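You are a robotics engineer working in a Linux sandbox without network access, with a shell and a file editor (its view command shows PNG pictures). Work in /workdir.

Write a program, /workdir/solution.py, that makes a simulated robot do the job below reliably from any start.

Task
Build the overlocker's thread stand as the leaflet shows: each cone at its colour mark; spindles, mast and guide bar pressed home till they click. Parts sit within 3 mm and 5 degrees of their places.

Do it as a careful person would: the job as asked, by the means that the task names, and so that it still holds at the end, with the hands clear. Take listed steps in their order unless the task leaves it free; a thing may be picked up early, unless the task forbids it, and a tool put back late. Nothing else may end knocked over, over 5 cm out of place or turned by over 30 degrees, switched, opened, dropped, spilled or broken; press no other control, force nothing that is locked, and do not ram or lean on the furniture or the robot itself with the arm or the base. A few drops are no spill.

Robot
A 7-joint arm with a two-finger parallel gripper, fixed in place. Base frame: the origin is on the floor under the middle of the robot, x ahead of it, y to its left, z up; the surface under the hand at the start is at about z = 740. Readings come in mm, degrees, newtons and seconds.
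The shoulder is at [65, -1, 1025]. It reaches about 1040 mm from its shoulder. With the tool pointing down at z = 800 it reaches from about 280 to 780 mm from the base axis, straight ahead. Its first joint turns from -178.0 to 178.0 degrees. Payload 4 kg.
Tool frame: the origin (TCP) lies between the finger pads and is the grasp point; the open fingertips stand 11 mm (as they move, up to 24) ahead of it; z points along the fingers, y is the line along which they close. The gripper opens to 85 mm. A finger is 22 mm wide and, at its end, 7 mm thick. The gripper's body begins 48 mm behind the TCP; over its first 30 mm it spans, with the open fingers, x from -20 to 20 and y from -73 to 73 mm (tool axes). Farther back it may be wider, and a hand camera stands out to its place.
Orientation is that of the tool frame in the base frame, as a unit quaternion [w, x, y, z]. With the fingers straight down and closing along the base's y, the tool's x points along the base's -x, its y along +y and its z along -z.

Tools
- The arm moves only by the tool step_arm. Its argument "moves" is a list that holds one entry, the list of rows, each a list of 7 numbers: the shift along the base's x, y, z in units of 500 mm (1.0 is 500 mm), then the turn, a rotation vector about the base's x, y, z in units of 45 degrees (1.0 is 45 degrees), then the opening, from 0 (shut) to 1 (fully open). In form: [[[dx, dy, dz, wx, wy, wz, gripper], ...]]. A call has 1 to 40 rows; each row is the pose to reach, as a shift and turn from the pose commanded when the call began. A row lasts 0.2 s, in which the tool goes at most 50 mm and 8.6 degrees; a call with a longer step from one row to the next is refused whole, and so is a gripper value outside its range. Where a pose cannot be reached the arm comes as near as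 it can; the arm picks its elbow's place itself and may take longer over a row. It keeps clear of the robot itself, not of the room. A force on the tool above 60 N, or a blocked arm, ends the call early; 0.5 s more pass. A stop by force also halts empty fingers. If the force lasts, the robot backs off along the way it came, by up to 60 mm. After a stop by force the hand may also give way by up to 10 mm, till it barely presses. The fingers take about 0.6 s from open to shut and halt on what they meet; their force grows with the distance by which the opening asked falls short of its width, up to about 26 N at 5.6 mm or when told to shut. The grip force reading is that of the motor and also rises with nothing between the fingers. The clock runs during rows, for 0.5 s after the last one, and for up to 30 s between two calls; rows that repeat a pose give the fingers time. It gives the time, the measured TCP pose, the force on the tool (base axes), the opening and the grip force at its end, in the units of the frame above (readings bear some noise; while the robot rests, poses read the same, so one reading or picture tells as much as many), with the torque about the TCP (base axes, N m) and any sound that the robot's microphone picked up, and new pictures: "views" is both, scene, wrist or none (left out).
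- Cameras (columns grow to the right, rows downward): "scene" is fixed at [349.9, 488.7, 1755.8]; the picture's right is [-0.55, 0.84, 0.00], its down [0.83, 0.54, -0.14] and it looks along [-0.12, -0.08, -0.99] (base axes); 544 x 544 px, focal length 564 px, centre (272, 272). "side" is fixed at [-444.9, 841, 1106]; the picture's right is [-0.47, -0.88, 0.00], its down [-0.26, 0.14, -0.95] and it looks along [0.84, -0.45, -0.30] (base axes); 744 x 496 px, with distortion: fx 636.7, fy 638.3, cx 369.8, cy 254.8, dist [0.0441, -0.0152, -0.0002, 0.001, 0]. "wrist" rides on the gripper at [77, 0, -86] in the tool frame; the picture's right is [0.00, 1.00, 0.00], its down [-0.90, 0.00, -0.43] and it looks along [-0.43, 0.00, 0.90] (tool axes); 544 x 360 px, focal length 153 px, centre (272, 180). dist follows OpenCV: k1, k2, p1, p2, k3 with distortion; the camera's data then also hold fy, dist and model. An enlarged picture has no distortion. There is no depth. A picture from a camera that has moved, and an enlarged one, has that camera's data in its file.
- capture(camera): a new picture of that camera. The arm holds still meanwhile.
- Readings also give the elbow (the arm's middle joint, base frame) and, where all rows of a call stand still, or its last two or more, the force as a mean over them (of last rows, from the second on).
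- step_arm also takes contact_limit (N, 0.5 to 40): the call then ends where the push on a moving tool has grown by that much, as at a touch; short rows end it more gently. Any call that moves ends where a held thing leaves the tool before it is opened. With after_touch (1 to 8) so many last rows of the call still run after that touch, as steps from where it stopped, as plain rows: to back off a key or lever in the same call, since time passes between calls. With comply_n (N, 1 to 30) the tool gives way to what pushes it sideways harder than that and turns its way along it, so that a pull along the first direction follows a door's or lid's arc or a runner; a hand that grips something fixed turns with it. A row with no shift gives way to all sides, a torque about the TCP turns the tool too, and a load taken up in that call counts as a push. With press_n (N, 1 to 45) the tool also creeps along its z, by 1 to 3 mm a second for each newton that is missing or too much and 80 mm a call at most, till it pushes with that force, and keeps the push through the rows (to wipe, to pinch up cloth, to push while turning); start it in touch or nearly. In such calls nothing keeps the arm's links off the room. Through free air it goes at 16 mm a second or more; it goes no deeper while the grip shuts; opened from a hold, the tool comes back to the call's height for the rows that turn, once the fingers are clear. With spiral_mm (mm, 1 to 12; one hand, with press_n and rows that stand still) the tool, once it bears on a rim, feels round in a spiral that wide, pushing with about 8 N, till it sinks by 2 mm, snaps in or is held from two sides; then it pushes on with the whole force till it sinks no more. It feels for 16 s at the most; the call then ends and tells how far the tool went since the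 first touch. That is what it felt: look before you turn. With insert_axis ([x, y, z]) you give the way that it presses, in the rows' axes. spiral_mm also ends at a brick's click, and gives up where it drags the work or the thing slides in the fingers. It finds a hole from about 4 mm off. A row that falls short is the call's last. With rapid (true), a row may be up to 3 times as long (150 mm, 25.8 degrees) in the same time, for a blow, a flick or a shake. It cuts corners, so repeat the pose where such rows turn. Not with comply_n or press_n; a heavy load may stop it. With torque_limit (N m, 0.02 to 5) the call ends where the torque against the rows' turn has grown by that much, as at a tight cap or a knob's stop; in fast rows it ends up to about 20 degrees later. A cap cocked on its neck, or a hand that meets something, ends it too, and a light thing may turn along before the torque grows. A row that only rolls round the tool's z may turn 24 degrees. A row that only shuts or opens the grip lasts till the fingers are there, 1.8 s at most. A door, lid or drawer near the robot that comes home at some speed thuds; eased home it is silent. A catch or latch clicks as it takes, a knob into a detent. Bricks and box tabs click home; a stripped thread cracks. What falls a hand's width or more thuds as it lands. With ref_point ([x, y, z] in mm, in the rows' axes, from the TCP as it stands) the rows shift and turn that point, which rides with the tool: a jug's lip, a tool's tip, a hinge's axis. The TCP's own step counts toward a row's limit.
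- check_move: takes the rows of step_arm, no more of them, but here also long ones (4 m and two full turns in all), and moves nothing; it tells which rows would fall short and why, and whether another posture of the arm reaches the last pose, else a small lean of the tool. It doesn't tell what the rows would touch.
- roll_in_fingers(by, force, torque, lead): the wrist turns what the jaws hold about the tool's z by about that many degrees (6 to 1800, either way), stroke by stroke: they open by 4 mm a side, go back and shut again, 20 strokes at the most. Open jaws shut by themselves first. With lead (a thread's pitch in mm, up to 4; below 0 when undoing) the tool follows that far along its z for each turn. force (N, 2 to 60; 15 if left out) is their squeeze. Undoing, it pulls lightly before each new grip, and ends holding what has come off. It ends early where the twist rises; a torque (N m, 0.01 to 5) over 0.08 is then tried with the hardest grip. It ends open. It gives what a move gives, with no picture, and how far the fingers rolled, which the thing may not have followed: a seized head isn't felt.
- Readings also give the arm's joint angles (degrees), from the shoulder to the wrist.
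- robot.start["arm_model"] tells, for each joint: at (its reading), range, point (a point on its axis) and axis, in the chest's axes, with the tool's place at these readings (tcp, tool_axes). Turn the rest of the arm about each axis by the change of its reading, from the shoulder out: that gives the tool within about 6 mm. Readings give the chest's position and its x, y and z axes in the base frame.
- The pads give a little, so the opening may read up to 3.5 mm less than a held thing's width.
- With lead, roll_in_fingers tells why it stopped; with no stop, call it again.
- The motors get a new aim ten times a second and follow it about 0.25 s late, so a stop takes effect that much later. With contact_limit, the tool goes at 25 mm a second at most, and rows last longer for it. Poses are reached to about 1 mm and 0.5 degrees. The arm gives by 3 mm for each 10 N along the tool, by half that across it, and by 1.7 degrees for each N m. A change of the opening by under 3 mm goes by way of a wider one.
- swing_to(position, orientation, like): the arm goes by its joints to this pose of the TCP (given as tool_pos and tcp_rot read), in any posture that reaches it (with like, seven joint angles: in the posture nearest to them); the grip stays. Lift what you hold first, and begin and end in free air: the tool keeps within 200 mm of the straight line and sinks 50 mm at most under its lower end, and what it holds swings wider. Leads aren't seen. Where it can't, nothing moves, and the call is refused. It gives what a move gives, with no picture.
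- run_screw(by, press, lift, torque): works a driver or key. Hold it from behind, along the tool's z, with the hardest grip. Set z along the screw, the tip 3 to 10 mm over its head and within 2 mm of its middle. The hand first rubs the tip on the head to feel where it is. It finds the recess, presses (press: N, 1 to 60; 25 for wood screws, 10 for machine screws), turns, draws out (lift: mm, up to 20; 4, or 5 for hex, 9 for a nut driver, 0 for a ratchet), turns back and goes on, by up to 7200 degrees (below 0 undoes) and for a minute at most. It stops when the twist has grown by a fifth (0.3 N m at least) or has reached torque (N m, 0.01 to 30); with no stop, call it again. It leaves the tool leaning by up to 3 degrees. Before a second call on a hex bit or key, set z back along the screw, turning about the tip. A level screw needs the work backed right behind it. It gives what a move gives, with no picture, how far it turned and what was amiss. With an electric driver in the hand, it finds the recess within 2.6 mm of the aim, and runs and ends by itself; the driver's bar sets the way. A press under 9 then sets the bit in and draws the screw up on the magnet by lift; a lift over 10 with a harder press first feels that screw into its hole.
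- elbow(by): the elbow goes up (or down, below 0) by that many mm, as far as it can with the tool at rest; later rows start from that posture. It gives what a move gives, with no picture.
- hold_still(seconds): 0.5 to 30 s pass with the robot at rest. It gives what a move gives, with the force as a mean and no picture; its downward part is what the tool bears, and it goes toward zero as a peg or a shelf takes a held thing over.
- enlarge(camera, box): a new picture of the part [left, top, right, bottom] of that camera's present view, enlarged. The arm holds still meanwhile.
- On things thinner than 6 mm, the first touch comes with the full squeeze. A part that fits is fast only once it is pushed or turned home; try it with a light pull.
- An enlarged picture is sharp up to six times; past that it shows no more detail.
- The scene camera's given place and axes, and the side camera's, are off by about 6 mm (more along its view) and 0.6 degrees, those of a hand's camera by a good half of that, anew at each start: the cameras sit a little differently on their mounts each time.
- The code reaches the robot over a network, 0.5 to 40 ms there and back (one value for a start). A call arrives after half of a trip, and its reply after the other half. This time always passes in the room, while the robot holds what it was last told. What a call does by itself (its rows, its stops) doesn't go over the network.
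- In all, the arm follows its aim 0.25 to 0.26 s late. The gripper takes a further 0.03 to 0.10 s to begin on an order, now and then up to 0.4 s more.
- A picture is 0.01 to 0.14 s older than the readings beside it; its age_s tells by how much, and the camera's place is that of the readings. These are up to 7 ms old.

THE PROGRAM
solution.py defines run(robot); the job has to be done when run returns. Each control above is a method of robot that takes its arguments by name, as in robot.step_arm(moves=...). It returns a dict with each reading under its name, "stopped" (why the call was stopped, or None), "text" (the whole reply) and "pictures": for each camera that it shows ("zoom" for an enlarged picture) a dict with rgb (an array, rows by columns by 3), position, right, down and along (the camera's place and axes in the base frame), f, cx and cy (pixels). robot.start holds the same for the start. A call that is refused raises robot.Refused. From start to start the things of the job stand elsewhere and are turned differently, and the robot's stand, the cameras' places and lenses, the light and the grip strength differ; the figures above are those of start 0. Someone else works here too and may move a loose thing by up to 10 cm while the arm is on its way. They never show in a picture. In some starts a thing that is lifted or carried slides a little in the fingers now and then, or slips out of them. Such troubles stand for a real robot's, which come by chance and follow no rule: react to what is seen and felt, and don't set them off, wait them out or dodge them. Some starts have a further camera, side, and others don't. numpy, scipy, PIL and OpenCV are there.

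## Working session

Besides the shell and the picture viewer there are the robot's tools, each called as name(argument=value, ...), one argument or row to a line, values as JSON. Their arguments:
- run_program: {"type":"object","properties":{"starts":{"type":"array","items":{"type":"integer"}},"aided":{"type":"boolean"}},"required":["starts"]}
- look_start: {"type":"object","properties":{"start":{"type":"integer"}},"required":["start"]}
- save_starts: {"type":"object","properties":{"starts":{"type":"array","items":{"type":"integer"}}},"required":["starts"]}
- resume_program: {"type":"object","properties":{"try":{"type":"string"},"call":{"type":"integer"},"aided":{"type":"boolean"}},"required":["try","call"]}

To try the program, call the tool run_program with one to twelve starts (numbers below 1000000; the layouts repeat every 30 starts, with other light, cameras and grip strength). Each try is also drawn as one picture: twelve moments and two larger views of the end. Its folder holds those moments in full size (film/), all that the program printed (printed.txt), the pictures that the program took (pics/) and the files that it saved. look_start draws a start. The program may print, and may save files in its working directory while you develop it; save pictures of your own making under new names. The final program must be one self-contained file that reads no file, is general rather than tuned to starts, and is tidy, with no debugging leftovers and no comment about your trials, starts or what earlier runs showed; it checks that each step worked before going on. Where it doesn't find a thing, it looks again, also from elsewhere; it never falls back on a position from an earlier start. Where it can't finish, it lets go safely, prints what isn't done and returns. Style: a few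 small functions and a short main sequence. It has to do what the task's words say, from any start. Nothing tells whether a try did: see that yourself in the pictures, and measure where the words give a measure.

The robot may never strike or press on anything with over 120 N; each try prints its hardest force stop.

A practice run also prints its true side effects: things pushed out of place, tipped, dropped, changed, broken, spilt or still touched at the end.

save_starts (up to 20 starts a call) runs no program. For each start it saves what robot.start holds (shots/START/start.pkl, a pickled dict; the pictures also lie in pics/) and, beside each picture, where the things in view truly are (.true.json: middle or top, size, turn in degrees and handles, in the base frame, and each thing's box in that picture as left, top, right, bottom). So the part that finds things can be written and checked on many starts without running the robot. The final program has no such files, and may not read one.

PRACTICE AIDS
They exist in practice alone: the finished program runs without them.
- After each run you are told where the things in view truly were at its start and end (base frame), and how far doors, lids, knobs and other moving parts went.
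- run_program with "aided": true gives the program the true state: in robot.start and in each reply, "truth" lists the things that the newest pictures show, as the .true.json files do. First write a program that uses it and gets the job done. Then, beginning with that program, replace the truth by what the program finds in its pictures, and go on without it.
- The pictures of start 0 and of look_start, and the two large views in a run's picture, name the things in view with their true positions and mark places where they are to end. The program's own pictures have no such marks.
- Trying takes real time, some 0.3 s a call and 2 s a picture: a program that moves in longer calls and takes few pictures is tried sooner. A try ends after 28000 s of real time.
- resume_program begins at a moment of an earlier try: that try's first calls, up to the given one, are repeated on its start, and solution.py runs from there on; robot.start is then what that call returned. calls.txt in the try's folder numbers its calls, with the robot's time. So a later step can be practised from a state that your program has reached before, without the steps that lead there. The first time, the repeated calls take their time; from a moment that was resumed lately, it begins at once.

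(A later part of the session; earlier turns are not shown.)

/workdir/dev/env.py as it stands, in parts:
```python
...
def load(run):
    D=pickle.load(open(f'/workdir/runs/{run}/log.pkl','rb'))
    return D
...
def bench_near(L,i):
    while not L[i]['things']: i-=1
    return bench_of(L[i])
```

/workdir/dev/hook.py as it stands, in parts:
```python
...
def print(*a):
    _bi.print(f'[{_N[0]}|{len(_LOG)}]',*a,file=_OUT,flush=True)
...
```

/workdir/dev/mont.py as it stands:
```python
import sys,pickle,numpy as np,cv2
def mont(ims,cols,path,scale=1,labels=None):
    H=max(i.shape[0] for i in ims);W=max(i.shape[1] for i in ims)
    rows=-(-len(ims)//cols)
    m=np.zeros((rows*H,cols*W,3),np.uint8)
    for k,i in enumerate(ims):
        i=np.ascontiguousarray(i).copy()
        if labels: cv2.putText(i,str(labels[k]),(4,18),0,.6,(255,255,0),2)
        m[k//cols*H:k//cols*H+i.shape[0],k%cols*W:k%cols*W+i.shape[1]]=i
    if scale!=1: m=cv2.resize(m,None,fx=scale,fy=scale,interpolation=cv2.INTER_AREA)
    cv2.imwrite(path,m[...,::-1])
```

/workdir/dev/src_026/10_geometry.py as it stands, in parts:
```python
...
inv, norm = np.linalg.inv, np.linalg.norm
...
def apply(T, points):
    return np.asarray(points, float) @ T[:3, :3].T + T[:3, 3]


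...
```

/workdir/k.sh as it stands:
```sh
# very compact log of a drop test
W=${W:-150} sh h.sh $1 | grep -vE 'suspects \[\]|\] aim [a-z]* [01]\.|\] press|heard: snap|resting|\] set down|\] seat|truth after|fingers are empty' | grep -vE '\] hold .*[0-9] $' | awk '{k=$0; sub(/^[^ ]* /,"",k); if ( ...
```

```bash
cd /workdir && cat src/70_steps.py
```

```text
# ---------------------------------------------------------------- picking and placing

@dataclass
class Handling:
    grips: tuple        # (the fingertips' height over the part's foot, its width there), the best first
    depth: float        # how far up the finger pads the grip's middle lies
    entry: float        # the foot's height over the table where it first meets what takes it
    seat: float         # the foot's height when the part is home
    clicks: bool = False


SPINDLE_TOP, MAST_TOP = 86, 262
HANDLING = {
    'spindle': Handling(((38, 10), (48, 10), (22, 10), (2, 10)), 15, BASE_TOP, 12, clicks=True),
    'pad': Handling(((1.5, 54),), 6.5, SPINDLE_TOP, BASE_TOP),
    'adapter': Handling(((2, 38),), 11, SPINDLE_TOP, BASE_TOP + 8),
    'cone': Handling(((58, 44), (68, 43), (78, 41), (35, 48)), 8, SPINDLE_TOP, BASE_TOP + 8),
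    'mast': Handling(((170, 14), (120, 14), (70, 14), (225, 14), (20, 14)), 5, BASE_TOP, 12, clicks=True),
    'bar': Handling(((11.3, 32),), 7, MAST_TOP, MAST_TOP - 10, clicks=True),
}
# A squat part that is let go with a slight lean rights itself.
SET_DOWN_LEANS = {**LEANS, 'spindle': (90,), 'pad': (0, 35), 'adapter': (0, 30, 40, 106), 'mast': (90,)}
PRESS = 11
NUDGES = ((0, 0), (0, 0), (0, 1.3), (0, -1.3), (1.3, 0), (-1.3, 0), (0, 2.6), (0, -2.6))


@dataclass
class Grasp:
    thing: Thing
    at: np.ndarray      # the tool's pose in the frame of the part as it was seen
    hold: np.ndarray    # the part's pose in the tool frame, turned as it is to be built in
    width: float
    play: float         # by how much the open fingers are wider than the part
    dislike: float

    @property
    def tool(self):
        return self.thing.place @ self.at


def grasp_pose(point, low, depth, width, heading, tilt):
    """The tool's pose with the fingertips' lowest corner at height low and the pads centred on a point's vertical."""
    t = np.radians(abs(tilt)) + 1e-6
    inset = (min(depth / np.tan(t), 22 / np.cos(t) - depth * np.tan(t)) - depth * np.tan(t)) / 2
    side = 1 if tilt >= 0 else -1
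    T = hand_pose((*point[:2], low), heading, tilt) @ pose((11 * side, 0, -fingertip(width)))
    return pose(-side * inset * np.cross(Z, T[:3, 1])) @ T


def standing_grips(thing, height, width, outward):
    """(tool pose, width, dislike) for taking a part that stands about upright."""
    frame = tipped(thing.place[:3, 3], bearing(thing.place[:3, 2]), lean(thing.place))
    frame = frame @ pose(turn=-bearing(frame[:3, 0]) * Z)
    headings = outward + np.arange(-165, 166, 15) if thing.shape.round else bearing(thing.place[:3, 1]) + np.r_[0, 180]
    for heading, tilt in itertools.product(headings, range(-30, 51, 5)):
        T = frame @ grasp_pose((0, 0), height, HANDLING[thing.kind].depth, width, heading, tilt)
        yield T, width, 0.15 * abs(tilt - 15) + 0.03 * abs(wrap(heading - outward))


def lying_grips(thing, height, width, _):
    """(tool pose, width, dislike) for taking a part that lies, with the fingers slanted along its axis."""
    point = apply(thing.place, (height + HANDLING[thing.kind].depth) * Z)
    for heading, tilt in itertools.product(bearing(thing.place[:3, 2]) + np.r_[0, 180], (-30, -20, 0, 15, 30)):
        across = abs(hand_pose(point, heading, tilt)[:3, 1] @ thing.place[:3, :3])
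        width = width if thing.shape.round else thing.shape.size[np.argmax(across)]
        sink = min(10, thing.shape.size[:2].min() / 2 - 1.5)
        yield grasp_pose(point, point[2] - sink, sink + 1.5, width, heading, tilt), width, 0.15 * abs(tilt + 30)


def lengthwise_grips(thing):
    """(tool pose, width, dislike) for taking a short part by its two ends, where it lies close along something."""
    (width, _, length), axis = thing.shape.size, thing.place[:3, 2]
    frame = pose(thing.middle, (lean(thing.place) - 90) * unit(np.cross(Z, axis)))
    for side, tilt, inset in itertools.product((-90, 90), (-25, -10, -2, 2, 10, 25), (0.1, 0.35)):
        T = frame @ hand_pose(-min(7, width / 2 - 1.5) * Z, bearing(axis) + side, tilt)
        yield T @ pose((np.sign(tilt) * (11 - inset * width), 0, -fingertip(length))), length, 14 - 10 * inset


def grasps(bench, thing, flipped=False):
    """The ways to take a thing; a spindle that lies may go in with either end."""
    seen = Thing(thing.kind, thing.place @ thing.shape.end_for_end()) if flipped else thing
    grips, outward = standing_grips if lean(thing.place) < 45 else lying_grips, bench.arm.outward(thing.middle)
    ways = [(T, width, dislike + 3 * rank) for rank, grip in enumerate(HANDLING[thing.kind].grips)
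            for T, width, dislike in grips(seen, *grip, outward)]
    if thing.kind in ('spindle', 'adapter') and 85 < lean(thing.place) < 110 and not flipped:
        ways += lengthwise_grips(thing)
    for T, width, dislike in ways:
        at = inv(seen.place) @ T
        spin = bearing(at[:3, 1]) if thing.shape.round else 180 * (at[0, 1] < 0)
        dislike += sum(15 for bad in bench.failed if norm((T - bad)[:3, 3]) < 20 and abs(T[:3, 1] @ bad[:3, 1]) > 0.8)
        for play in (min(14, 85 - width), 7):
            yield Grasp(thing, inv(thing.place) @ T, inv(at) @ pose(turn=spin * Z), width, play, dislike + 14 - play)
    if thing.kind == 'spindle' and lean(thing.place) > 45 and not flipped:
        yield from grasps(bench, thing, flipped=True)


def overhead(bench, T, hold):
    """About where the tool will be when it carries a part over everything, above T."""
    hang = max(27, -(T[:3, :3] @ hold[:3, 3])[2])
    return raised(T, max(40, bench.safe_height() - 27 + hang - T[2, 3]))


def strain(bench, T, hold):
    """How much the arm dislikes working at T: a straight or upturned wrist is a last resort."""
    ends = T, overhead(bench, T, hold)
    return next((cost for bend, cost in ((15, 0), (-60, 20 * (lean(T) > 125)))
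                 if all(bench.arm.reaches(end, bend) for end in ends)), np.inf)


def best_placing(bench, thing, hold, width, target):
    """(merit, the hand's clearance, the part's turn) for the best way to bring a held part to a target pose."""
    options = []
    for turn in np.arange(-165, 181, 15) if thing.shape.round else (0, 180):
        T = target @ pose(turn=turn * Z) @ inv(hold)
        cost = strain(bench, T, hold) if -35 < hand_tilt(T) < 75 and abs(T[2, 1]) < 0.3 else np.inf
        if cost < np.inf:
            room = bench.clearance(apply(T, hand_points(width + 7)), thing)
            options.append((min(room, 10) - 30 * (room < 0) - 0.02 * abs(turn) - cost, room, turn))
    return max(options, default=(-99, -99, 0))


def grasp_room(bench, grasp):
    return bench.clearance(apply(grasp.tool, hand_points(grasp.width + grasp.play)), grasp.thing)


def plan(bench, things, target, least=3):
    """The grasp that leaves most room, both where the part is and where it goes; None if there is too little."""
    best, merit, placings = None, -np.inf, {}
    for grasp in (g for thing in things for g in sorted(grasps(bench, thing), key=lambda g: g.dislike)):
        cost = grasp.dislike + (strain(bench, grasp.tool, grasp.hold) if 20 - grasp.dislike > merit else 0)
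        room = grasp_room(bench, grasp) if 20 - cost > merit else least
        if room > least:
            key = tuple(grasp.hold.round(1).flat)
            if key not in placings:
                placings[key] = best_placing(bench, grasp.thing, grasp.hold, grasp.width, target)
            if placings[key][1] > least and min(room, 10) + placings[key][0] - cost > merit:
                best, merit = grasp, min(room, 10) + placings[key][0] - cost
    return best


def first(plans):
    return next(filter(None, plans), None)


def plan_move(bench, thing, will_do):
    """A grasp and a free spot that will do for setting a part down elsewhere."""
    for angle in SET_DOWN_LEANS[thing.kind]:
        for spot in bench.free_spots(thing, angle) if angle < lean(thing.place) + 30 else []:
            grasp = will_do(spot) and plan(bench, [thing], spot)
            if grasp:
                return grasp, spot
    return None


def plan_own_move(bench, thing, target):
    """A grasp and a free spot that leave a part more upright, or such that it can go on to its target."""
    return plan_move(bench, thing, lambda spot: lean(spot) < lean(thing.place) - 30
                     or plan(bench.changed([thing]), [Thing(thing.kind, spot)], target))


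def plan_room(bench, thing, target):
    """The move that frees a part which is hemmed in or lies awkwardly: its own, or that of another in its way."""
    def in_the_way(other):
        return (other.top - bench.room[2, 3] + 40) / (other.gap(thing.middle[None] * (1, 1, 0))[0].clip(0) + 25)

    def frees(gone, come=()):
        then = bench.changed(gone, come)
        return plan(then, [thing], target) or plan_own_move(then, thing, target)

    def moves():
        yield plan_own_move(bench, thing, target)
        others = [t for t in bench.things if t is not thing and t.quality and not t.built
                  and t.kind not in ('block', 'spindle')]
        others, enough = sorted(others, key=in_the_way, reverse=True)[:4], []
        for group in (group for count in (1, 2, 3, 4) for group in itertools.combinations(others, count)):
            if not any(fewer < set(group) for fewer in enough) and frees(group):
                enough.append(set(group))
                for other in group:
                    yield plan_move(bench, other, lambda spot: frees(group, [Thing(other.kind, spot)]))

    return first(moves())


def look_round(bench, grasp):
    """From well above a part, looks whether it is still there and still free."""
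    thing = grasp.thing
    picture = bench.arm.look(thing.middle * (1, 1, 0) + circle(190, bench.room[2, 3])[:, 0])
    bench.notice(picture, thing.middle, (140, 140), ('pad', 'adapter', 'cone'))
    if thing not in bench.things:
        raise Trouble(f'the {thing.kind} is no longer where it was')
    if grasp_room(bench, grasp) < -1:
        raise Trouble(f'something is in the way beside the {thing.kind}')


def aim_at(bench, thing):
    """From just above a part, measures its place, or that of the block in which it stands."""
    guide = bench.of('block')[0] if thing.kind == 'spindle' and not thing.astray else thing
    along, before = [t for t in bench.of('spindle') if guide is not thing and not t.astray], guide.place
    picture = bench.arm.look(apply(guide.place, guide.shape.corners() + 15 * np.sign(guide.shape.corners() - Z)))
    seen = bench.see_again(picture, guide)
    print('  aim', thing.kind, round(guide.quality, 2), (guide.place - before)[:3, 3])  #dbg
    for spindle in along:
        spindle.place, spindle.quality = guide.place @ inv(before) @ spindle.place, guide.quality
    if not seen:
        raise Trouble(f'the {thing.kind} is no longer where it was')


def pick(bench, grasp):
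    """Takes up a part; one that has fallen into its hole is pressed home there instead."""
    arm, thing = bench.arm, grasp.thing
    over = thing.top - grasp.tool[2, 3] + 32
    bench.straighten_arm()
    arm.opening = grasp.width + grasp.play
    print('  pick', thing.kind, apply(inv(bench.base.place), thing.middle), 'tilt', round(hand_tilt(grasp.tool)), 'twist', round(arm.twist(grasp.tool)), 'w', grasp.width, grasp.play, 'room', round(grasp_room(bench, grasp)))  #dbg
    bench.travel(raised(grasp.tool, max(over + 25, bench.safe_height() - grasp.tool[2, 3])))
    look_round(bench, grasp)
    bench.travel(raised(grasp.tool, over + 25))
    aim_at(bench, thing)
    arm.settle(raised(grasp.tool, over))
    thing.quality = 0
    if arm.follow([raised(arm.aim, grasp.tool[2, 3] - arm.tool[2, 3])], contact_limit=5):
        bench.failed.append(grasp.tool)
        raise Trouble(f'the fingers met something beside the {thing.kind}')
    arm.settle(grasp.tool)
    arm.grip(0)
    print('  gripped', arm.width, arm.force, arm.reply['grasp_force'], arm.reply['joint angles'])  #dbg
    bench.grasp = grasp
    check_grip(bench)
    bench.held, bench.hold = thing, inv(arm.tool) @ grasp.tool @ grasp.hold
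    bench.things.remove(thing)
    socket = bench.socket(thing) if HANDLING[thing.kind].clicks else None
    if socket is not None and seat(bench, arm.tool) == 'home':
        thing.place, thing.built = socket, True
        let_go(bench)
    else:
        arm.follow([raised(arm.aim, 25)], step=8)
        check_grip(bench)


def check_grip(bench):
    if not -5.5 < bench.arm.width - bench.grasp.width < 3.5:
        raise Trouble(f'the {bench.grasp.thing.kind} is not firmly in the fingers')


def measure_hold(bench):
    """Looks how the part sits in the fingers; if it isn't as it was, tries the ways it can have slid."""
    arm, shape = bench.arm, bench.held.shape
    check_grip(bench)
    picture = arm.look(apply(arm.tool @ bench.hold, shape.corners() + 8 * np.sign(shape.corners() - Z)))

    def refit(hold):
        x, quality, shown = fit([picture], shape, lambda x, p: (p.camera, arm.tool @ pose(x[:3], x[3:]) @ hold),
                                (2, 1, 2, 0.5, 1.5, 0.5), 3)
        hold = pose(x[:3], x[3:]) @ hold
        slide = arm.tool[:3, :3] @ (hold @ inv(bench.hold))[:3, 3]
        doubt = norm(slide * (60 / bench.grasp.width, 60 / bench.grasp.width, 1)) + norm(rotvec(hold @ inv(bench.hold)))
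        return quality * min(1, shown / 0.4) - 0.004 * doubt, hold

    quality, hold = refit(bench.hold)
    first = quality  #dbg
    if quality < 0.76:
        down = -arm.tool[2, :3]
        slides = itertools.product(np.arange(-5, 31, 2.5), (-4, 0, 4), (-10, -4, 0, 4, 10))
        quality, hold = max((refit(pose(fall * down + side * np.cross(Y, down) + 15 * Z, pitch * Y) @ pose(-15 * Z)
                                   @ bench.hold) for fall, side, pitch in slides), key=lambda attempt: attempt[0])
    E = hold @ inv(bench.hold)  #dbg
    print('  hold', E[:3, 3], rotvec(E), round(first, 2), round(quality, 2), arm.width, 'SLID' * bool(norm(E[:3, 3]) > 3))  #dbg
    if quality < 0.5:
        raise Trouble(f'it is not clear how the {bench.held.kind} sits in the fingers')
    bench.hold = hold


def foot_height(bench):
    return (bench.arm.tool @ bench.hold)[2, 3] - bench.room[2, 3]


def lower(bench):
    """Lowers the held part till it meets something, slowly at the way in and at the seat."""
    arm, how, now = bench.arm, HANDLING[bench.held.kind], foot_height(bench)
    heights = np.r_[how.entry + 3:how.entry - 6:-1.3, how.entry - 6:how.seat + 3:-5, how.seat + 3:how.seat - 8:-1.3]
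    arm.follow([raised(arm.aim, height - now) for height in heights if height < now], contact_limit=4)
    print('  down', (inv(bench.base.place) @ arm.tool @ bench.hold)[:3, 3], arm.force)  #dbg
    check_grip(bench)


def press(bench, goal):
    """Presses the held part down till it clicks or sinks, keeping the yielding arm over the goal, and eases off."""
    arm, start, eased = bench.arm, foot_height(bench), bench.arm.aim
    for _ in range(16):
        if arm.clicked or foot_height(bench) < start - 4:
            break
        if norm(arm.force) > PRESS:
            arm.follow([eased] * 3, step=3)
            break
        arm.follow([pose(0.6 * (goal - arm.tool)[:3, 3] * (1, 1, 0) - 1.4 * Z) @ arm.aim])
    print('  press', _, (inv(bench.base.place) @ arm.tool @ bench.hold)[:3, 3], arm.force)  #dbg
    check_grip(bench)


def seat(bench, goal):
    """Lowers and presses the held part, and lifts it out again unless it went home: 'home', 'loose' or 'missed'."""
    arm, how = bench.arm, HANDLING[bench.held.kind]

    def is_deep():
        return foot_height(bench) < how.seat + 2.5

    def is_home():
        return arm.clicked if how.clicks else is_deep()

    arm.clicked = False
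    for _ in range(3):
        lower(bench)
        met = foot_height(bench)
        if not is_home():
            press(bench, goal)
        if is_home():
            return 'home'
        if foot_height(bench) > met - 4:
            break
    deep = is_deep()
    held_fast = arm.follow([raised(arm.aim, how.entry + 10 - foot_height(bench))], step=3, contact_limit=6)
    if how.entry == BASE_TOP and 1.5 < abs(met - how.entry) < 5:
        sight = (bench.hold - arm.mount)[:3, 3]
        bench.hold = pose(sight * (how.entry - met) / (arm.tool[2, :3] @ sight)) @ bench.hold
    return 'home' if held_fast and (deep or arm.clicked) else 'loose' if deep else 'missed'


def insert(bench, slot):
    """Brings the held part to its place and puts it in, feeling for the way."""
    arm, thing, grasp = bench.arm, bench.held, bench.grasp
    how, outcomes = HANDLING[thing.kind], []

    def placing():
        _, room, turn = best_placing(bench, thing, bench.hold, grasp.width, bench.seat(thing.kind, slot))
        if room < -1:
            raise Trouble(f'the hand has no room to put the {thing.kind} in')
        return turn

    def at(height, x=0, y=0):
        return bench.base.place @ pose((slot + x, y, height), turn * Z) @ inv(bench.hold)

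    plain = {'spindle': (np.sign(slot) * 87 - slot, 0), 'mast': (0, -20)}.get(thing.kind, (0, 0))
    turn = placing()
    bench.travel(overhead(bench, at(how.entry, 0, -100), bench.hold))
    bench.find_base()
    bench.travel(at(how.entry + 30, *plain))
    print('  joints', arm.reply['joint angles'], 'turn', turn)  #dbg
    for nudge in NUDGES:
        measure_hold(bench)
        placing()
        arm.follow([at(how.entry + 30), at(how.entry + 10)])
        if not bench.check_base(slot, 0.6):
            raise Trouble('the base is no longer where it was')
        arm.settle(at(how.entry + 4, *nudge))
        outcomes.append(seat(bench, at(how.seat, *nudge)))
        if 'home' in outcomes:
            thing.place = bench.seat(thing.kind, slot)
            return
        arm.follow([at(how.entry + 30), at(how.entry + 30, *plain)])
        if outcomes.count('loose') == 2 and lean(thing.place) > 45:
            bench.hold, grasp.hold = (hold @ thing.shape.end_for_end() for hold in (bench.hold, grasp.hold))
            raise Trouble(f'this end of the {thing.kind} does not click')
    raise Trouble(f'the {thing.kind} does not go in')


def set_down(bench, place):
    """Lowers the held part to a pose on the table till it touches, and lets go."""
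    arm, thing = bench.arm, bench.held
    bench.travel(raised(place, 45) @ inv(bench.hold))
    with contextlib.suppress(Trouble):
        measure_hold(bench)
    arm.settle(raised(place, 45) @ inv(bench.hold))
    arm.follow([raised(arm.aim, -60)], step=4, contact_limit=4)
    print('  set down', thing.kind, thing.shape.bottom(arm.tool @ bench.hold) - bench.room[2, 3])  #dbg
    thing.place = place
    let_go(bench)


def let_go(bench):
    """Opens the fingers a little and lifts them clear of the part."""
    arm, thing = bench.arm, bench.held
    arm.follow([arm.tool])
    if lean(thing.place) > 45 and thing.shape.round:
        arm.grip(arm.width + 3.5)
        arm.call('hold_still', seconds=2)    # it comes to rest between the fingers instead of rolling off
    arm.grip(arm.width + 8)
    bench.things.append(thing)
    bench.held, thing.quality = None, 1
    arm.follow([raised(arm.aim, max(30, thing.top + 45 - arm.tool[2, 3]))], step=15)


def sits_at(thing, place):
    off = inv(place) @ thing.place
    return norm(off[:2, 3]) < 3 and abs(off[2, 3]) < 5 and lean(off) < 5


def is_seen_in_place(bench, thing):
    picture = bench.arm.look(apply(thing.place, thing.shape.corners() * 1.15))
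    place, quality = fit_free([picture], thing.shape, thing.place, 1.5, 3)
    print('  seat', (inv(thing.place) @ place)[:3, 3], round(lean(place), 1), round(quality, 2))  #dbg
    return quality > 0.55 and sits_at(thing, place)


def fetch(bench, wanted):
    """Takes up a part so that it can go to its place; first makes room for that if need be."""
    for _ in range(4):
        things = bench.find(wanted)
        grasp = plan(bench, [t for t in things if t.astray], wanted.place) or plan(bench, things, wanted.place)
        move = None if grasp else first(plan_room(bench, thing, wanted.place) for thing in things)
        if not move:
            break
        aside, spot = move
        print('  ASIDE', aside.thing.kind, aside.thing.colour, apply(inv(bench.base.place), spot[:3, 3]), round(lean(spot)), round(bearing((inv(bench.base.place) @ spot)[:3, 2])))  #dbg
        pick(bench, aside)
        if aside.thing.built:
            return aside.thing
        set_down(bench, spot @ pose(turn=best_placing(bench, aside.thing, bench.hold, aside.width, spot)[2] * Z))
        if aside.thing in things:
            aside.thing.quality = 0
    grasp = grasp or plan(bench, things, wanted.place, least=0)
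    if not grasp:
        raise Trouble(f'the hand has no room to take the {wanted.kind}')
    pick(bench, grasp)
    return grasp.thing


def build_in(bench, kind, slot, colour):
    """One step of the leaflet: a part goes to its place, and is heard or seen to be there."""
    print('STEP', (kind, slot, colour), ' '.join(f'{t.kind[:2]}{t.colour if t.colour is not None else ""}{"" if t.quality else "?"}' for t in sorted(bench.things, key=lambda t: t.kind) if not t.built))  #dbg
    wanted, clicks = Thing(kind, bench.seat(kind, slot), colour=colour), HANDLING[kind].clicks
    while not any(sits_at(t, bench.seat(kind, slot)) for t in bench.of(kind, built=True)):
        thing = next((t for t in bench.find(wanted) if not clicks and sits_at(t, wanted.place)), None)
        if not thing:
            thing = fetch(bench, wanted)
            if thing.built:
                continue
            insert(bench, slot)
            let_go(bench)
            if not clicks and not is_seen_in_place(bench, thing):
                thing.quality = 0
                raise Trouble(f'the {kind} is not seen in its place')
        thing.place, thing.built = bench.seat(kind, slot), True


def recover(bench):
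    """Gets the hand empty and clear after a mishap: what it still holds goes back to where it was."""
    arm, thing = bench.arm, bench.held
    print('  recover', arm.width, apply(inv(bench.base.place), arm.tool[:3, 3]), arm.reply['stopped'])  #dbg
    if thing and arm.opening == 0:
        bench.failed.append(bench.grasp.tool)
        if arm.cramped:
            bench.straighten_arm()
        set_down(bench, bench.grasp.tool @ bench.grasp.hold)
    elif thing:
        thing.place, thing.astray, bench.held = pose((*arm.tool[:2, 3], bench.room[2, 3])), True, None
        bench.things.append(thing)
    elif arm.opening == 0:
        arm.grip(arm.width + 8)
    arm.follow([raised(arm.aim, max(0, bench.safe_height() - arm.aim[2, 3]))], step=15)
    arm.grip(85)
```

```bash
cd /workdir && cat src/90_main.py dev/hook.py dev/e6.py dev/env.py; cat g.sh h.sh
```

```text
# ---------------------------------------------------------------- the job

STEPS = [(kind, slot, mark if kind == 'cone' else None) for kind in ('spindle', 'pad', 'adapter', 'cone')
         for mark, slot in enumerate(HOLES)] + [('mast', 0, None), ('bar', 0, None)]


def persist(action, tries, remedy=None):
    """Does something; after a mishap, applies the remedy and tries again."""
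    for attempt in range(tries):
        try:
            if attempt and remedy:
                remedy()
            return action()
        except Trouble as trouble:
            print('TROUBLE', trouble)  #dbg
            if attempt == tries - 1:
                raise


def survey(bench):
    bench.untouched = [bench.scan(spot) for spot in bench.survey_spots()]


def inspect(bench):
    """From well clear of the stand, looks whether the cones, and the bar on its mast, are still in place."""
    doubted = bench.of('cone', built=True) + bench.of('bar', built=True)
    for turn in (0, 40, -40):
        if doubted:
            bench.go_look(bench.base.middle + 120 * Z, 330, turn, (45, 40, 50, 35))
            doubted = [t for t in doubted if not is_seen_in_place(bench, t)]
    if doubted:
        raise Trouble('not seen in place: ' + ', '.join(t.kind for t in doubted))


def run(robot):
    arm, bench, left = Arm(robot), None, list(STEPS)
    try:
        bench = persist(lambda: set_up(arm), 3)
        persist(lambda: survey(bench), 3, lambda: recover(bench))
        left = prepare(bench, left)  #dbg
        while left:
            persist(lambda: build_in(bench, *left[0]), 8, lambda: recover(bench))
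            left.pop(0)
        persist(lambda: inspect(bench), 2, lambda: recover(bench))
        print('The thread stand is built.')
    except Trouble as trouble:
        print(f'Stopped: {trouble}. Not done:', ', '.join(kind for kind, *_ in left) or 'the last check')
        if bench:
            with contextlib.suppress(Trouble):
                persist(lambda: recover(bench), 3)


def prepare(bench, left): return left  #dbg


# ---- dev hook
import pickle as _pk, sys as _sys, traceback as _tb, builtins as _bi
LIMIT=globals().get('LIMIT',760); _LOG=[]; _OUT=open('out.txt','w'); _N=[0]
def print(*a):
    _bi.print(f'[{_N[0]}|{len(_LOG)}]',*a,file=_OUT,flush=True)
class _Rob:
    def __init__(s,r): s._r=r; s.start=r.start; s.Refused=r.Refused; s.last=None
    def __getattr__(s,n):
        f=getattr(s._r,n)
        def g(**k):
            if _N[0]>LIMIT: raise RuntimeError('watchdog')
            s.last=f(**k); _N[0]+=1
            t=[l for l in s.last['text'].split('\n') if any(w in l for w in ('heard','out of reach','left the tool','thud','click','block'))]
            if t: print('     !!',n,' / '.join(t)[:230])
            return s.last
        return g
_look=Arm.look
def _look2(self,*a,**k):
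    p=_look(self,*a,**k); f=_sys._getframe(1); b=f.f_locals.get('bench') or f.f_locals.get('b') or f.f_locals.get('self')
    r=self.robot.last; pic=dict(r['pictures']['zoom']); pic['jpg']=cv2.imencode('.png',pic.pop('rgb'))[1]
    _LOG.append(dict(tag=f.f_code.co_name,call=_N[0],pic=pic,tool=self.tool,width=self.width,truth=r.get('truth'),C=self.correction,
        hold=getattr(b,'hold',None),held=getattr(getattr(b,'held',None),'kind',None),room=getattr(b,'room',None),white=getattr(b,'white',None),marks=getattr(b,'marks',None),
        things=[(t.kind,t.place,t.colour,t.built,t.quality) for t in getattr(b,'things',[])]))
    return p
Arm.look=_look2
_recover=recover
def recover(b):
    k=b.held and b.held.kind
    try: _recover(b)
    finally:
        if k: print('   truth after',k,[(t['name'][-8:],apply(inv(b.base.place),t['centre']).round(),t['tilt']) for t in b.arm.robot.last.get('truth') or [] if k in t['name'].split()[-1] or t['tilt']>3])
_run=run
def run(robot):
    np.set_printoptions(precision=2,suppress=True,linewidth=160)
    try: _run(_Rob(robot))
    except Exception: print(_tb.format_exc()); _bi.print('CRASH',_tb.format_exc()[-300:])
    _pk.dump(dict(log=_LOG,start=robot.start),open('log.pkl','wb'))
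LIMIT=1700
def prepare(b,left):
    arm=b.arm;rng=np.random.default_rng(int(abs(b.base.place[0,3])*10)+SEED);armed=[0];call=arm.call
    def dropping(control,**k):
        if control=='step_arm' and armed[0] and b.held and len(k['moves'][0])>7 and 'contact_limit' not in k and foot_height(b)>15:
            rows=k['moves'][0];r=int(rng.integers(1,len(rows)-1));armed[0]-=1
            if armed[0]==0:
                k['moves']=[rows[:r]+[[*row[:6],min(1,(arm.width+10)/85)] for row in rows[r:r+2]]]
                call(control,**k);rep=dict(call(control,moves=[[[0,0,0,0,0,0,min(1,(arm.width+10)/85)]]*2+[[0]*7]*6],views='wrist'));rep['stopped']='emulated';print('DROP',b.held.kind,r,len(rows),apply(inv(b.base.place),rep['tool_pos']))
                return rep
        return call(control,**k)
    arm.call=dropping
    dead=set()
    for i,step in enumerate(STEPS):
        if step[1] in dead: continue
        armed[0]=int(rng.choice([1,1,1,2])) if i in DROPS else 0
        try: persist(lambda:build_in(b,*step),5,lambda:recover(b))
        except Trouble as t:
            print('GAVE UP',t);recover(b);dead.add(step[1])
    return []
SEED=2;DROPS=range(2,18)
import sys,glob,time,json;sys.path.insert(0,'/workdir/dev')
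from mont import *
for f in sorted(glob.glob('/workdir/src/[1-8]*.py')): exec(compile(open(f).read(),f,'exec'))
np.set_printoptions(precision=2,suppress=True,linewidth=160)
def draw(im,pic,shape,T,col=(0,255,255),s=1):
    p,t=shape.outline(apply(inv(T),pic.camera[:3,3]));p=apply(T,p);p=p[pic.shows(p)]
    for u,v in pic.project(p)*s: cv2.circle(im,(int((u-.5)*16),int((v-.5)*16)),12,col,-1,cv2.LINE_AA,4)
def hand(l): return [(l['tool'],*b) for b in hand_boxes(l['width']-2.5)[:-3]]
def load(run):
    D=pickle.load(open(f'/workdir/runs/{run}/log.pkl','rb'))
    return D
def mount_of(D):
    s=D['start'];T=pose(s['tool_pos']);T[:3,:3]=Rotation.from_quat(np.roll(s['tcp_rot'],-1)).as_matrix()
    return inv(T)@camera_pose(s['pictures']['wrist'])
def calib(D):
    b=[t for t in D['start']['truth'] if 'base' in t['name']][0]
    B=pose([*b['centre'][:2],740],b['yaw']*Z)
    pics=[Picture(l['pic'],screens=hand(l)) for l in D['log'] if l['tag']=='cal']
    model=lambda x,p:(p.given@pose(x[:3],x[3:6]),B@pose(x[6:9],x[9]*Z))
    x,q,s=fit(pics,SHAPES['base'],model,[4,4,8,.5,.5,.5,10,10,2,2],8)
    return pose(x[:3],x[3:6]),model(x,pics[0])[1],x,q,s
def P(l):
    d=dict(l['pic']);d['rgb']=cv2.imdecode(d['jpg'],1);l['rgb']=d['rgb']
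    return Picture(d,l['C'],hand(l))
def overlay(l):
    p=P(l);im=l['rgb'].copy()
    if l['held']: draw(im,p,SHAPES[l['held']],l['tool']@l['hold'],(255,0,255))
    return im

def bench_of(l):
    b=Bench(None);b.room,b.white,b.marks,b.hold=l['room'],l['white'],l['marks'],l['hold']
    b.things=[Thing(t[0],t[1],t[4] if len(t)>4 else 1,t[2],t[3]) for t in l['things']];b.base=b.things[0];return b

def bench_near(L,i):
    while not L[i]['things']: i-=1
    return bench_of(L[i])
# summary of a run's log: troubles and oddities
for r in "$@"; do echo "== $r $(grep -c STEP runs/$r/out.txt) steps, $(grep -c ' press ' runs/$r/out.txt) presses, $(grep -c ' down ' runs/$r/out.txt) downs"; grep -E 'DROP|GAVE|Stopped|built|TROUBLE|SLID|!!|ASIDE|NOT|DONE|Error|recover' runs/$r/out.txt | grep -v 'heard: snap' | sed 's/  */ /g' | cut -c1-190 | head -${N:-16}; done
# compact log
grep -vE '  base|joints|  down|STRAIGHTEN|leaflet|  recover|  gripped|heard: thud$' runs/$1/out.txt | sed 's/array//g; s/np.float64//g; s/  */ /g; s/[()]//g; s/\.,/,/g' | sed -E "s/(STEP '[a-z]*', [-0-9]*).*/\1/" | cut -c1-${W:-200} | sed -n "${2:-1},${3:-999}p"
```

```bash
cd /workdir && sh k.sh 027_start18 | sed -n 1,400p | tail -95; cat dev/t13.py dev/show.py; nproc
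```

```text
[771|159] suspects [[-307, -71, 54.], 0, 0.94, [-301, -78, 25.], 98, 0.42]
[781|162] examine [-307 -71 53 ] 0.5 85 0.85 True
[781|162] pick cone [-307 -71 54. ] tilt 20 twist 0 w 44 14 room 24
[796|164] DROP cone 9 20 [-175 -91 253]
[822|172] suspects [[-288, -82, 22.], 95, 0.47]
[868|188] TROUBLE no loose cone is to be seen
[902|199] suspects [[389, 32, 23.], 105, 0.42]
[934|209] TROUBLE no loose cone is to be seen
[990|227] TROUBLE no loose cone is to be seen
[1046|245] TROUBLE no loose cone is to be seen
[1046|245] GAVE UP no loose cone is to be seen
[1048|245] STEP 'cone', 50
[1050|245] pick cone [-212 -89 54. ] tilt 15 twist 0 w 44 14 room 43
[1054|247] aim cone 0 [0. 0. 0.]
[1054|247] TROUBLE the cone is no longer where it was
[1058|248] suspects [[-291, -33, 19.], 92, 0.49, [-291, -59, 23.], 87, 0.43, [-320, -178, 29.], 94, 0.41]
[1094|258] suspects [[-299, -74, 23.], 104, 0.53, [-138, -329, 24.], 101, 0.49, [-293, -206, 21.], 102, 0.45]
[1124|268] suspects [[-295, -75, 31.], 100, 0.45, [-264, 115, 35.], 92, 0.44]
[1148|275] suspects [[274, 114, 24.], 95, 0.45, [268, 142, 24.], 93, 0.45]
[1162|282] suspects [[-255, -18, 23.], 98, 0.72, [-330, -42, 22.], 99, 0.57]
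[1170|285] examine [-254 -17 26] 91 119 0.67 True
[1182|289] suspects [[-324, -223, 20.], 94, 0.43]
[1192|293] suspects [[-328, -53, 25.], 93, 0.47, [-332, 77, 30.], 96, 0.44, [-197, -103, 21.], 97, 0.42]
[1216|303] suspects [[268, 146, 25.], 97, 0.45]
[1222|306] ASIDE cone 2 [-257 -173 26] 94 -87
[1222|306] pick cone [-254 -18 22] tilt 30 twist -6 w 44 14 room 30
[1237|308] DROP cone 3 30 [-253 -35 218]
[1243|309] suspects [[-291, -148, 33.], 106, 0.5]
[1257|314] suspects [[-197, -332, 23.], 101, 0.52, [-380, -48, 23.], 97, 0.46, [-293, -205, 22.], 102, 0.44]
[1289|325] suspects [[ 79, -321, 24.], 98, 0.43]
[1301|329] suspects [[278, 114, 23.], 96, 0.41]
[1311|333] suspects [[ 122, -288, 35.], 97, 0.43]
[1319|337] suspects [[-323, -144, 24.], 97, 0.44, [-211, -131, 25.], 93, 0.41, [-322, -182, 23.], 95, 0.4]
[1345|347] suspects [[-209, -128, 22.], 102, 0.62, [-332, 78, 29.], 95, 0.46, [-328, -52, 25.], 93, 0.43]
[1367|354] suspects [[-190, -331, 24.], 102, 0.72, [-308, -336, 24.], 102, 0.57, [-322, -222, 23.], 94, 0.43]
[1395|365] suspects [[ 117, -320, 23.], 102, 0.53]
[1407|371] suspects [[-404, -151, 33.], 104, 0.77, [-253, -38, 24.], 101, 0.6]
[1421|377] examine [-255 -33 25] 91 114 0.7 True
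[1423|378] suspects [[-383, 43, 34.], 102, 0.52]
[1435|382] suspects [[-256, -33, 22.], 96, 0.72, [-324, -333, 22.], 97, 0.49]
[1447|386] suspects [[-129, -97, 24.], 95, 0.62]
[1467|392] suspects [[ 378, -296, 24.], 100, 0.46, [ 150, -161, 33.], 95, 0.43]
[1487|398] ASIDE cone 2 [-257 -173 26] 94 -87
[1487|398] pick cone [-254 -34 22] tilt 15 twist -11 w 44 14 room 40
[1503|401] hold [ 1.18 -0.19 -5.43] [ 0.03 -3.88 -0.06] 0.27 0.46 45 SLID
[1515|402] suspects [[-316, -327, 23.], 94, 0.53, [-254, -218, 21.], 91, 0.53]
[1533|408] examine [-254 -231 25] 91 -87 0.72 True
[1535|409] suspects [[-256, -220, 23.], 92, 0.61, [-408, -83, 34.], 105, 0.55, [-314, -303, 35.], 85, 0.41]
[1557|416] suspects [[-296, -65, 23.], 97, 0.44, [-412, -16, 23.], 100, 0.4]
[1579|423] suspects [[ 169, -168, 21.], 92, 0.42]
[1595|428] suspects [[ 121, -290, 35.], 95, 0.43]
[1607|432] suspects [[277, 104, 46.], 97, 0.41]
[1615|435] pick cone [-254 -231 22] tilt -30 twist 136 w 44 14 room 43
[1619|437] aim cone 0 [0. 0. 0.]
[1619|437] TROUBLE the cone is no longer where it was
[1624|438] suspects [[-324, -215, 29.], 95, 0.56, [-315, -329, 22.], 94, 0.56, [-255, -217, 20.], 91, 0.53]
[1648|447] examine [-254 -231 25] 90 -87 0.74 True
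[1650|448] suspects [[-256, -220, 22.], 92, 0.6, [-172, -299, 23.], 94, 0.49, [-179, -194, 45.], 94, 0.48]
[1670|455] suspects [[-297, -65, 22.], 99, 0.46, [-379, -47, 23.], 101, 0.45]
[1690|462] suspects [[ 92, -321, 22.], 98, 0.42]
[1701|465] Traceback most recent call last:
 File "solution.py", line 1625, in run
 try: _run_Robrobot
 ~~~~^^^^^^^^^^^^^
 File "solution.py", line 1554, in run
 left = preparebench, left #dbg
 File "solution.py", line 1584, in prepare
 try: persistlambda:build_inb,*step,5,lambda:recoverb
 ~~~~~~~^^^^^^^^^^^^^^^^^^^^^^^^^^^^^^^^^^^^^^^^^^^^^^
 File "solution.py", line 1527, in persist
 return action
 File "solution.py", line 1584, in <lambda>
 try: persistlambda:build_inb,*step,5,lambda:recoverb
 ~~~~~~~~^^^^^^^^^
 File "solution.py", line 1484, in build_in
 thing = nextt for t in bench.findwanted if not clicks and sits_att, wanted.place, None
 ~~~~~~~~~~^^^^^^^^
 File "solution.py", line 922, in find
 picture = self.scanspot, turn, but=wanted.kind
 File "solution.py", line 765, in scan
 picture = self.arm.lookspot + circle160, 0[:, 0]
 File "solution.py", line 1609, in _look2
 p=_lookself,*a,**k; f=_sys._getframe1; b=f.f_locals.get'bench' or f.f_locals.get'b' or f.f_locals.get'self'
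 File "solution.py", line 523, in look
 reply = self.call'enlarge', camera='wrist', box=[intv for v in *middle - half, *middle + half]
 File "solution.py", line 1578, in dropping
 return callcontrol,**k
 File "solution.py", line 447, in call
 return getattrself.robot, control**arguments
 ~~~~~~~~~~~~~~~~~~~~~~~~~~~~^^^^^^^^^^^^^
 File "solution.py", line 1601, in g
 if _N[0]>LIMIT: raise RuntimeError'watchdog'
 ^^^^^^^^^^^^^^^^^^^^^^^^^^^^^^
RuntimeError: watchdog

from env import *
# re-run suspects on logged scans, and measure on logged examine pictures
import re
run=sys.argv[1];L=load(run)['log'];kind=sys.argv[2];col=int(sys.argv[3]) if kind=='cone' else None
for i in map(int,sys.argv[4:]):
    l=L[i];b=bench_of(l);B=b.base.place;p=P(l);t0=time.time()
    w=Thing(kind,b.seat(kind,124),colour=col)
    print(i,l['tag'],[(apply(inv(B),t['centre']).round(),t['tilt']) for t in l['truth'] if kind in t['name'].split()[-1]])
    c=p.camera;ray=c[:3,:3]@np.r_[((272,180)-p.centre)/p.f,1];spot=c[:3,3]+ray*(b.room[2,3]+5-c[2,3])/ray[2]-5*Z
    if l['tag']=='scan': b.suspects(p,spot,w)
    else:
        ps=[P(L[j]) for j in range(i,i+int(l.get('n',2)))];w.place=pose(spot+5*Z)@pose(-w.shape.size[2]/2*Z)
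        print([round(t.quality,2) for t in b.measure(ps,w)])
    print('   t',round(time.time()-t0))
from env import *
run=sys.argv[1];D=load(run);L=D['log'];idx=[int(a) for a in sys.argv[2:]]
mont([overlay(L[i]) for i in idx],3 if len(idx)>4 else 2,'/workdir/pics/show.png',labels=[f"{i} {L[i]['tag']}" for i in idx])
2
```

```bash
cd /workdir/dev && python3 show.py 027_start18 165 166 167 283 284 285 399 400 437 && cat > t17.py <<'E'
from env import *
# truths of cones along a log
run=sys.argv[1];L=load(run)['log']
for i in map(int,sys.argv[2:]):
    l=L[i];b=bench_near(L,i);B=b.base.place
    print(i,l['tag'],[(t['name'],apply(inv(B),t['centre']).round(1),t['tilt'],t.get('yaw')) for t in l['truth'] if 'cone' in t['name']])
E
python3 t17.py 027_start18 160 165 166 167 168 170 175 283 284 399 400 407 437
```

```text
160 examine [('cone adapter', array([123.6,  -0.4,  48.7]), 0, -134.0), ('yellow thread cone', array([-124.6,   -0.7,   85.7]), 0, 57.0), ('cone adapter', array([-50.6,   0.1,  48.7]), 0, 58.0), ('red thread cone', array([-307.1,  -70.6,   53.7]), 0, 100.0), ('cone adapter', array([49.5, -0.2, 48.7]), 0, -42.0), ('black thread cone', array([-212.4,  -89. ,   53.7]), 0, 81.0), ('cone adapter', array([-124.6,    0.3,   48.7]), 0, 87.0), ('white thread cone', array([220.1, -12.8,  53.7]), 0, -91.0)]
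165 scan [('cone adapter', array([123.6,  -0.4,  48.7]), 0, -134.0), ('yellow thread cone', array([-124.6,   -0.7,   85.7]), 0, 57.0), ('cone adapter', array([-50.6,   0.1,  48.7]), 0, 58.0), ('red thread cone', array([-213.4,  -89.1,  135.7]), 1, 91.0), ('cone adapter', array([49.5, -0.2, 48.7]), 0, -42.0), ('black thread cone', array([-213.4,  -89.1,   53.7]), 0, 80.0), ('cone adapter', array([-124.6,    0.3,   48.7]), 0, 87.0), ('white thread cone', array([220.1, -12.8,  53.7]), 0, -91.0)]
166 scan [('cone adapter', array([123.6,  -0.4,  48.7]), 0, -134.0), ('yellow thread cone', array([-124.6,   -0.7,   85.7]), 0, 57.0), ('cone adapter', array([-50.6,   0.1,  48.7]), 0, 58.0), ('red thread cone', array([-213.4,  -89.1,  135.7]), 1, 91.0), ('cone adapter', array([49.5, -0.2, 48.7]), 0, -42.0), ('black thread cone', array([-213.4,  -89.1,   53.7]), 0, 80.0), ('cone adapter', array([-124.6,    0.3,   48.7]), 0, 87.0), ('white thread cone', array([220.1, -12.8,  53.7]), 0, -91.0)]
167 scan [('cone adapter', array([123.6,  -0.4,  48.7]), 0, -134.0), ('yellow thread cone', array([-124.6,   -0.7,   85.7]), 0, 57.0), ('cone adapter', array([-50.6,   0.1,  48.7]), 0, 58.0), ('red thread cone', array([-213.4,  -89.1,  135.7]), 1, 91.0), ('cone adapter', array([49.5, -0.2, 48.7]), 0, -42.0), ('black thread cone', array([-213.4,  -89.1,   53.7]), 0, 80.0), ('cone adapter', array([-124.6,    0.3,   48.7]), 0, 87.0), ('white thread cone', array([220.1, -12.8,  53.7]), 0, -91.0)]
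168 scan [('cone adapter', array([123.6,  -0.4,  48.7]), 0, -134.0), ('yellow thread cone', array([-124.6,   -0.7,   85.7]), 0, 57.0), ('cone adapter', array([-50.6,   0.1,  48.7]), 0, 58.0), ('red thread cone', array([-213.4,  -89.1,  135.7]), 1, 91.0), ('cone adapter', array([49.5, -0.2, 48.7]), 0, -42.0), ('black thread cone', array([-213.4,  -89.1,   53.7]), 0, 80.0), ('cone adapter', array([-124.6,    0.3,   48.7]), 0, 87.0), ('white thread cone', array([220.1, -12.8,  53.7]), 0, -91.0)]
170 scan [('cone adapter', array([123.6,  -0.4,  48.7]), 0, -134.0), ('yellow thread cone', array([-124.6,   -0.7,   85.7]), 0, 57.0), ('cone adapter', array([-50.6,   0.1,  48.7]), 0, 58.0), ('red thread cone', array([-213.4,  -89.1,  135.7]), 1, 91.0), ('cone adapter', array([49.5, -0.2, 48.7]), 0, -42.0), ('black thread cone', array([-213.4,  -89.1,   53.7]), 0, 80.0), ('cone adapter', array([-124.6,    0.3,   48.7]), 0, 87.0), ('white thread cone', array([220.1, -12.8,  53.7]), 0, -91.0)]
175 scan [('cone adapter', array([123.6,  -0.4,  48.7]), 0, -134.0), ('yellow thread cone', array([-124.6,   -0.7,   85.7]), 0, 57.0), ('cone adapter', array([-50.6,   0.1,  48.7]), 0, 58.0), ('red thread cone', array([-213.4,  -89.1,  135.7]), 1, 91.0), ('cone adapter', array([49.5, -0.2, 48.7]), 0, -42.0), ('black thread cone', array([-213.4,  -89.1,   53.7]), 0, 80.0), ('cone adapter', array([-124.6,    0.3,   48.7]), 0, 87.0), ('white thread cone', array([220.1, -12.8,  53.7]), 0, -91.0)]
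283 examine [('cone adapter', array([123.6,  -0.4,  48.7]), 0, -134.0), ('yellow thread cone', array([-124.6,   -0.7,   85.7]), 0, 57.0), ('cone adapter', array([-50.6,   0.1,  48.7]), 0, 58.0), ('red thread cone', array([-292.8,   56.1,   21.7]), 93, 118.0), ('cone adapter', array([49.5, -0.2, 48.7]), 0, -42.0), ('black thread cone', array([-254.1,  -16.5,   25.7]), 92, 118.0), ('cone adapter', array([-124.6,    0.3,   48.7]), 0, 87.0), ('white thread cone', array([220.1, -12.8,  53.7]), 0, -91.0)]
284 examine [('cone adapter', array([123.6,  -0.4,  48.7]), 0, -134.0), ('yellow thread cone', array([-124.6,   -0.7,   85.7]), 0, 57.0), ('cone adapter', array([-50.6,   0.1,  48.7]), 0, 58.0), ('red thread cone', array([-292.8,   56.1,   21.7]), 93, 118.0), ('cone adapter', array([49.5, -0.2, 48.7]), 0, -42.0), ('black thread cone', array([-254.1,  -16.5,   25.7]), 92, 118.0), ('cone adapter', array([-124.6,    0.3,   48.7]), 0, 87.0), ('white thread cone', array([220.1, -12.8,  53.7]), 0, -91.0)]
399 aim_at [('cone adapter', array([123.6,  -0.4,  48.7]), 0, -134.0), ('yellow thread cone', array([-124.6,   -0.7,   85.7]), 0, 57.0), ('cone adapter', array([-50.6,   0.1,  48.7]), 0, 58.0), ('red thread cone', array([-287.3,   43.3,   22.7]), 93, 119.0), ('cone adapter', array([49.5, -0.2, 48.7]), 0, -42.0), ('black thread cone', array([-255.5,  -32.6,   24.7]), 91, 120.0), ('cone adapter', array([-124.6,    0.3,   48.7]), 0, 87.0), ('white thread cone', array([220.1, -12.8,  53.7]), 0, -91.0)]
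400 measure_hold [('cone adapter', array([123.6,  -0.4,  48.7]), 0, -134.0), ('yellow thread cone', array([-124.6,   -0.7,   85.7]), 0, 57.0), ('cone adapter', array([-50.6,   0.1,  48.7]), 0, 58.0), ('red thread cone', array([-251.1, -310.6,   64.7]), 95, -73.0), ('cone adapter', array([49.5, -0.2, 48.7]), 0, -42.0), ('black thread cone', array([-255.2, -227.7,   69.7]), 92, -77.0), ('cone adapter', array([-124.6,    0.3,   48.7]), 0, 87.0), ('white thread cone', array([220.1, -12.8,  53.7]), 0, -91.0)]
407 examine [('cone adapter', array([123.6,  -0.4,  48.7]), 0, -134.0), ('yellow thread cone', array([-124.6,   -0.7,   85.7]), 0, 57.0), ('cone adapter', array([-50.6,   0.1,  48.7]), 0, 58.0), ('red thread cone', array([-250. , -314.6,   21.7]), 94, -75.0), ('cone adapter', array([49.5, -0.2, 48.7]), 0, -42.0), ('black thread cone', array([-254.1, -230.7,   24.7]), 91, -84.0), ('cone adapter', array([-124.6,    0.3,   48.7]), 0, 87.0), ('white thread cone', array([220.1, -12.8,  53.7]), 0, -91.0)]
437 scan [('cone adapter', array([123.6,  -0.4,  48.7]), 0, -134.0), ('yellow thread cone', array([-124.6,   -0.7,   85.7]), 0, 57.0), ('cone adapter', array([-50.6,   0.1,  48.7]), 0, 58.0), ('red thread cone', array([-250. , -314.6,   21.7]), 94, -75.0), ('cone adapter', array([49.5, -0.2, 48.7]), 0, -42.0), ('black thread cone', array([-254.1, -230.7,   24.7]), 91, -84.0), ('cone adapter', array([-124.6,    0.3,   48.7]), 0, 87.0), ('white thread cone', array([220.1, -12.8,  53.7]), 0, -91.0)]
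```

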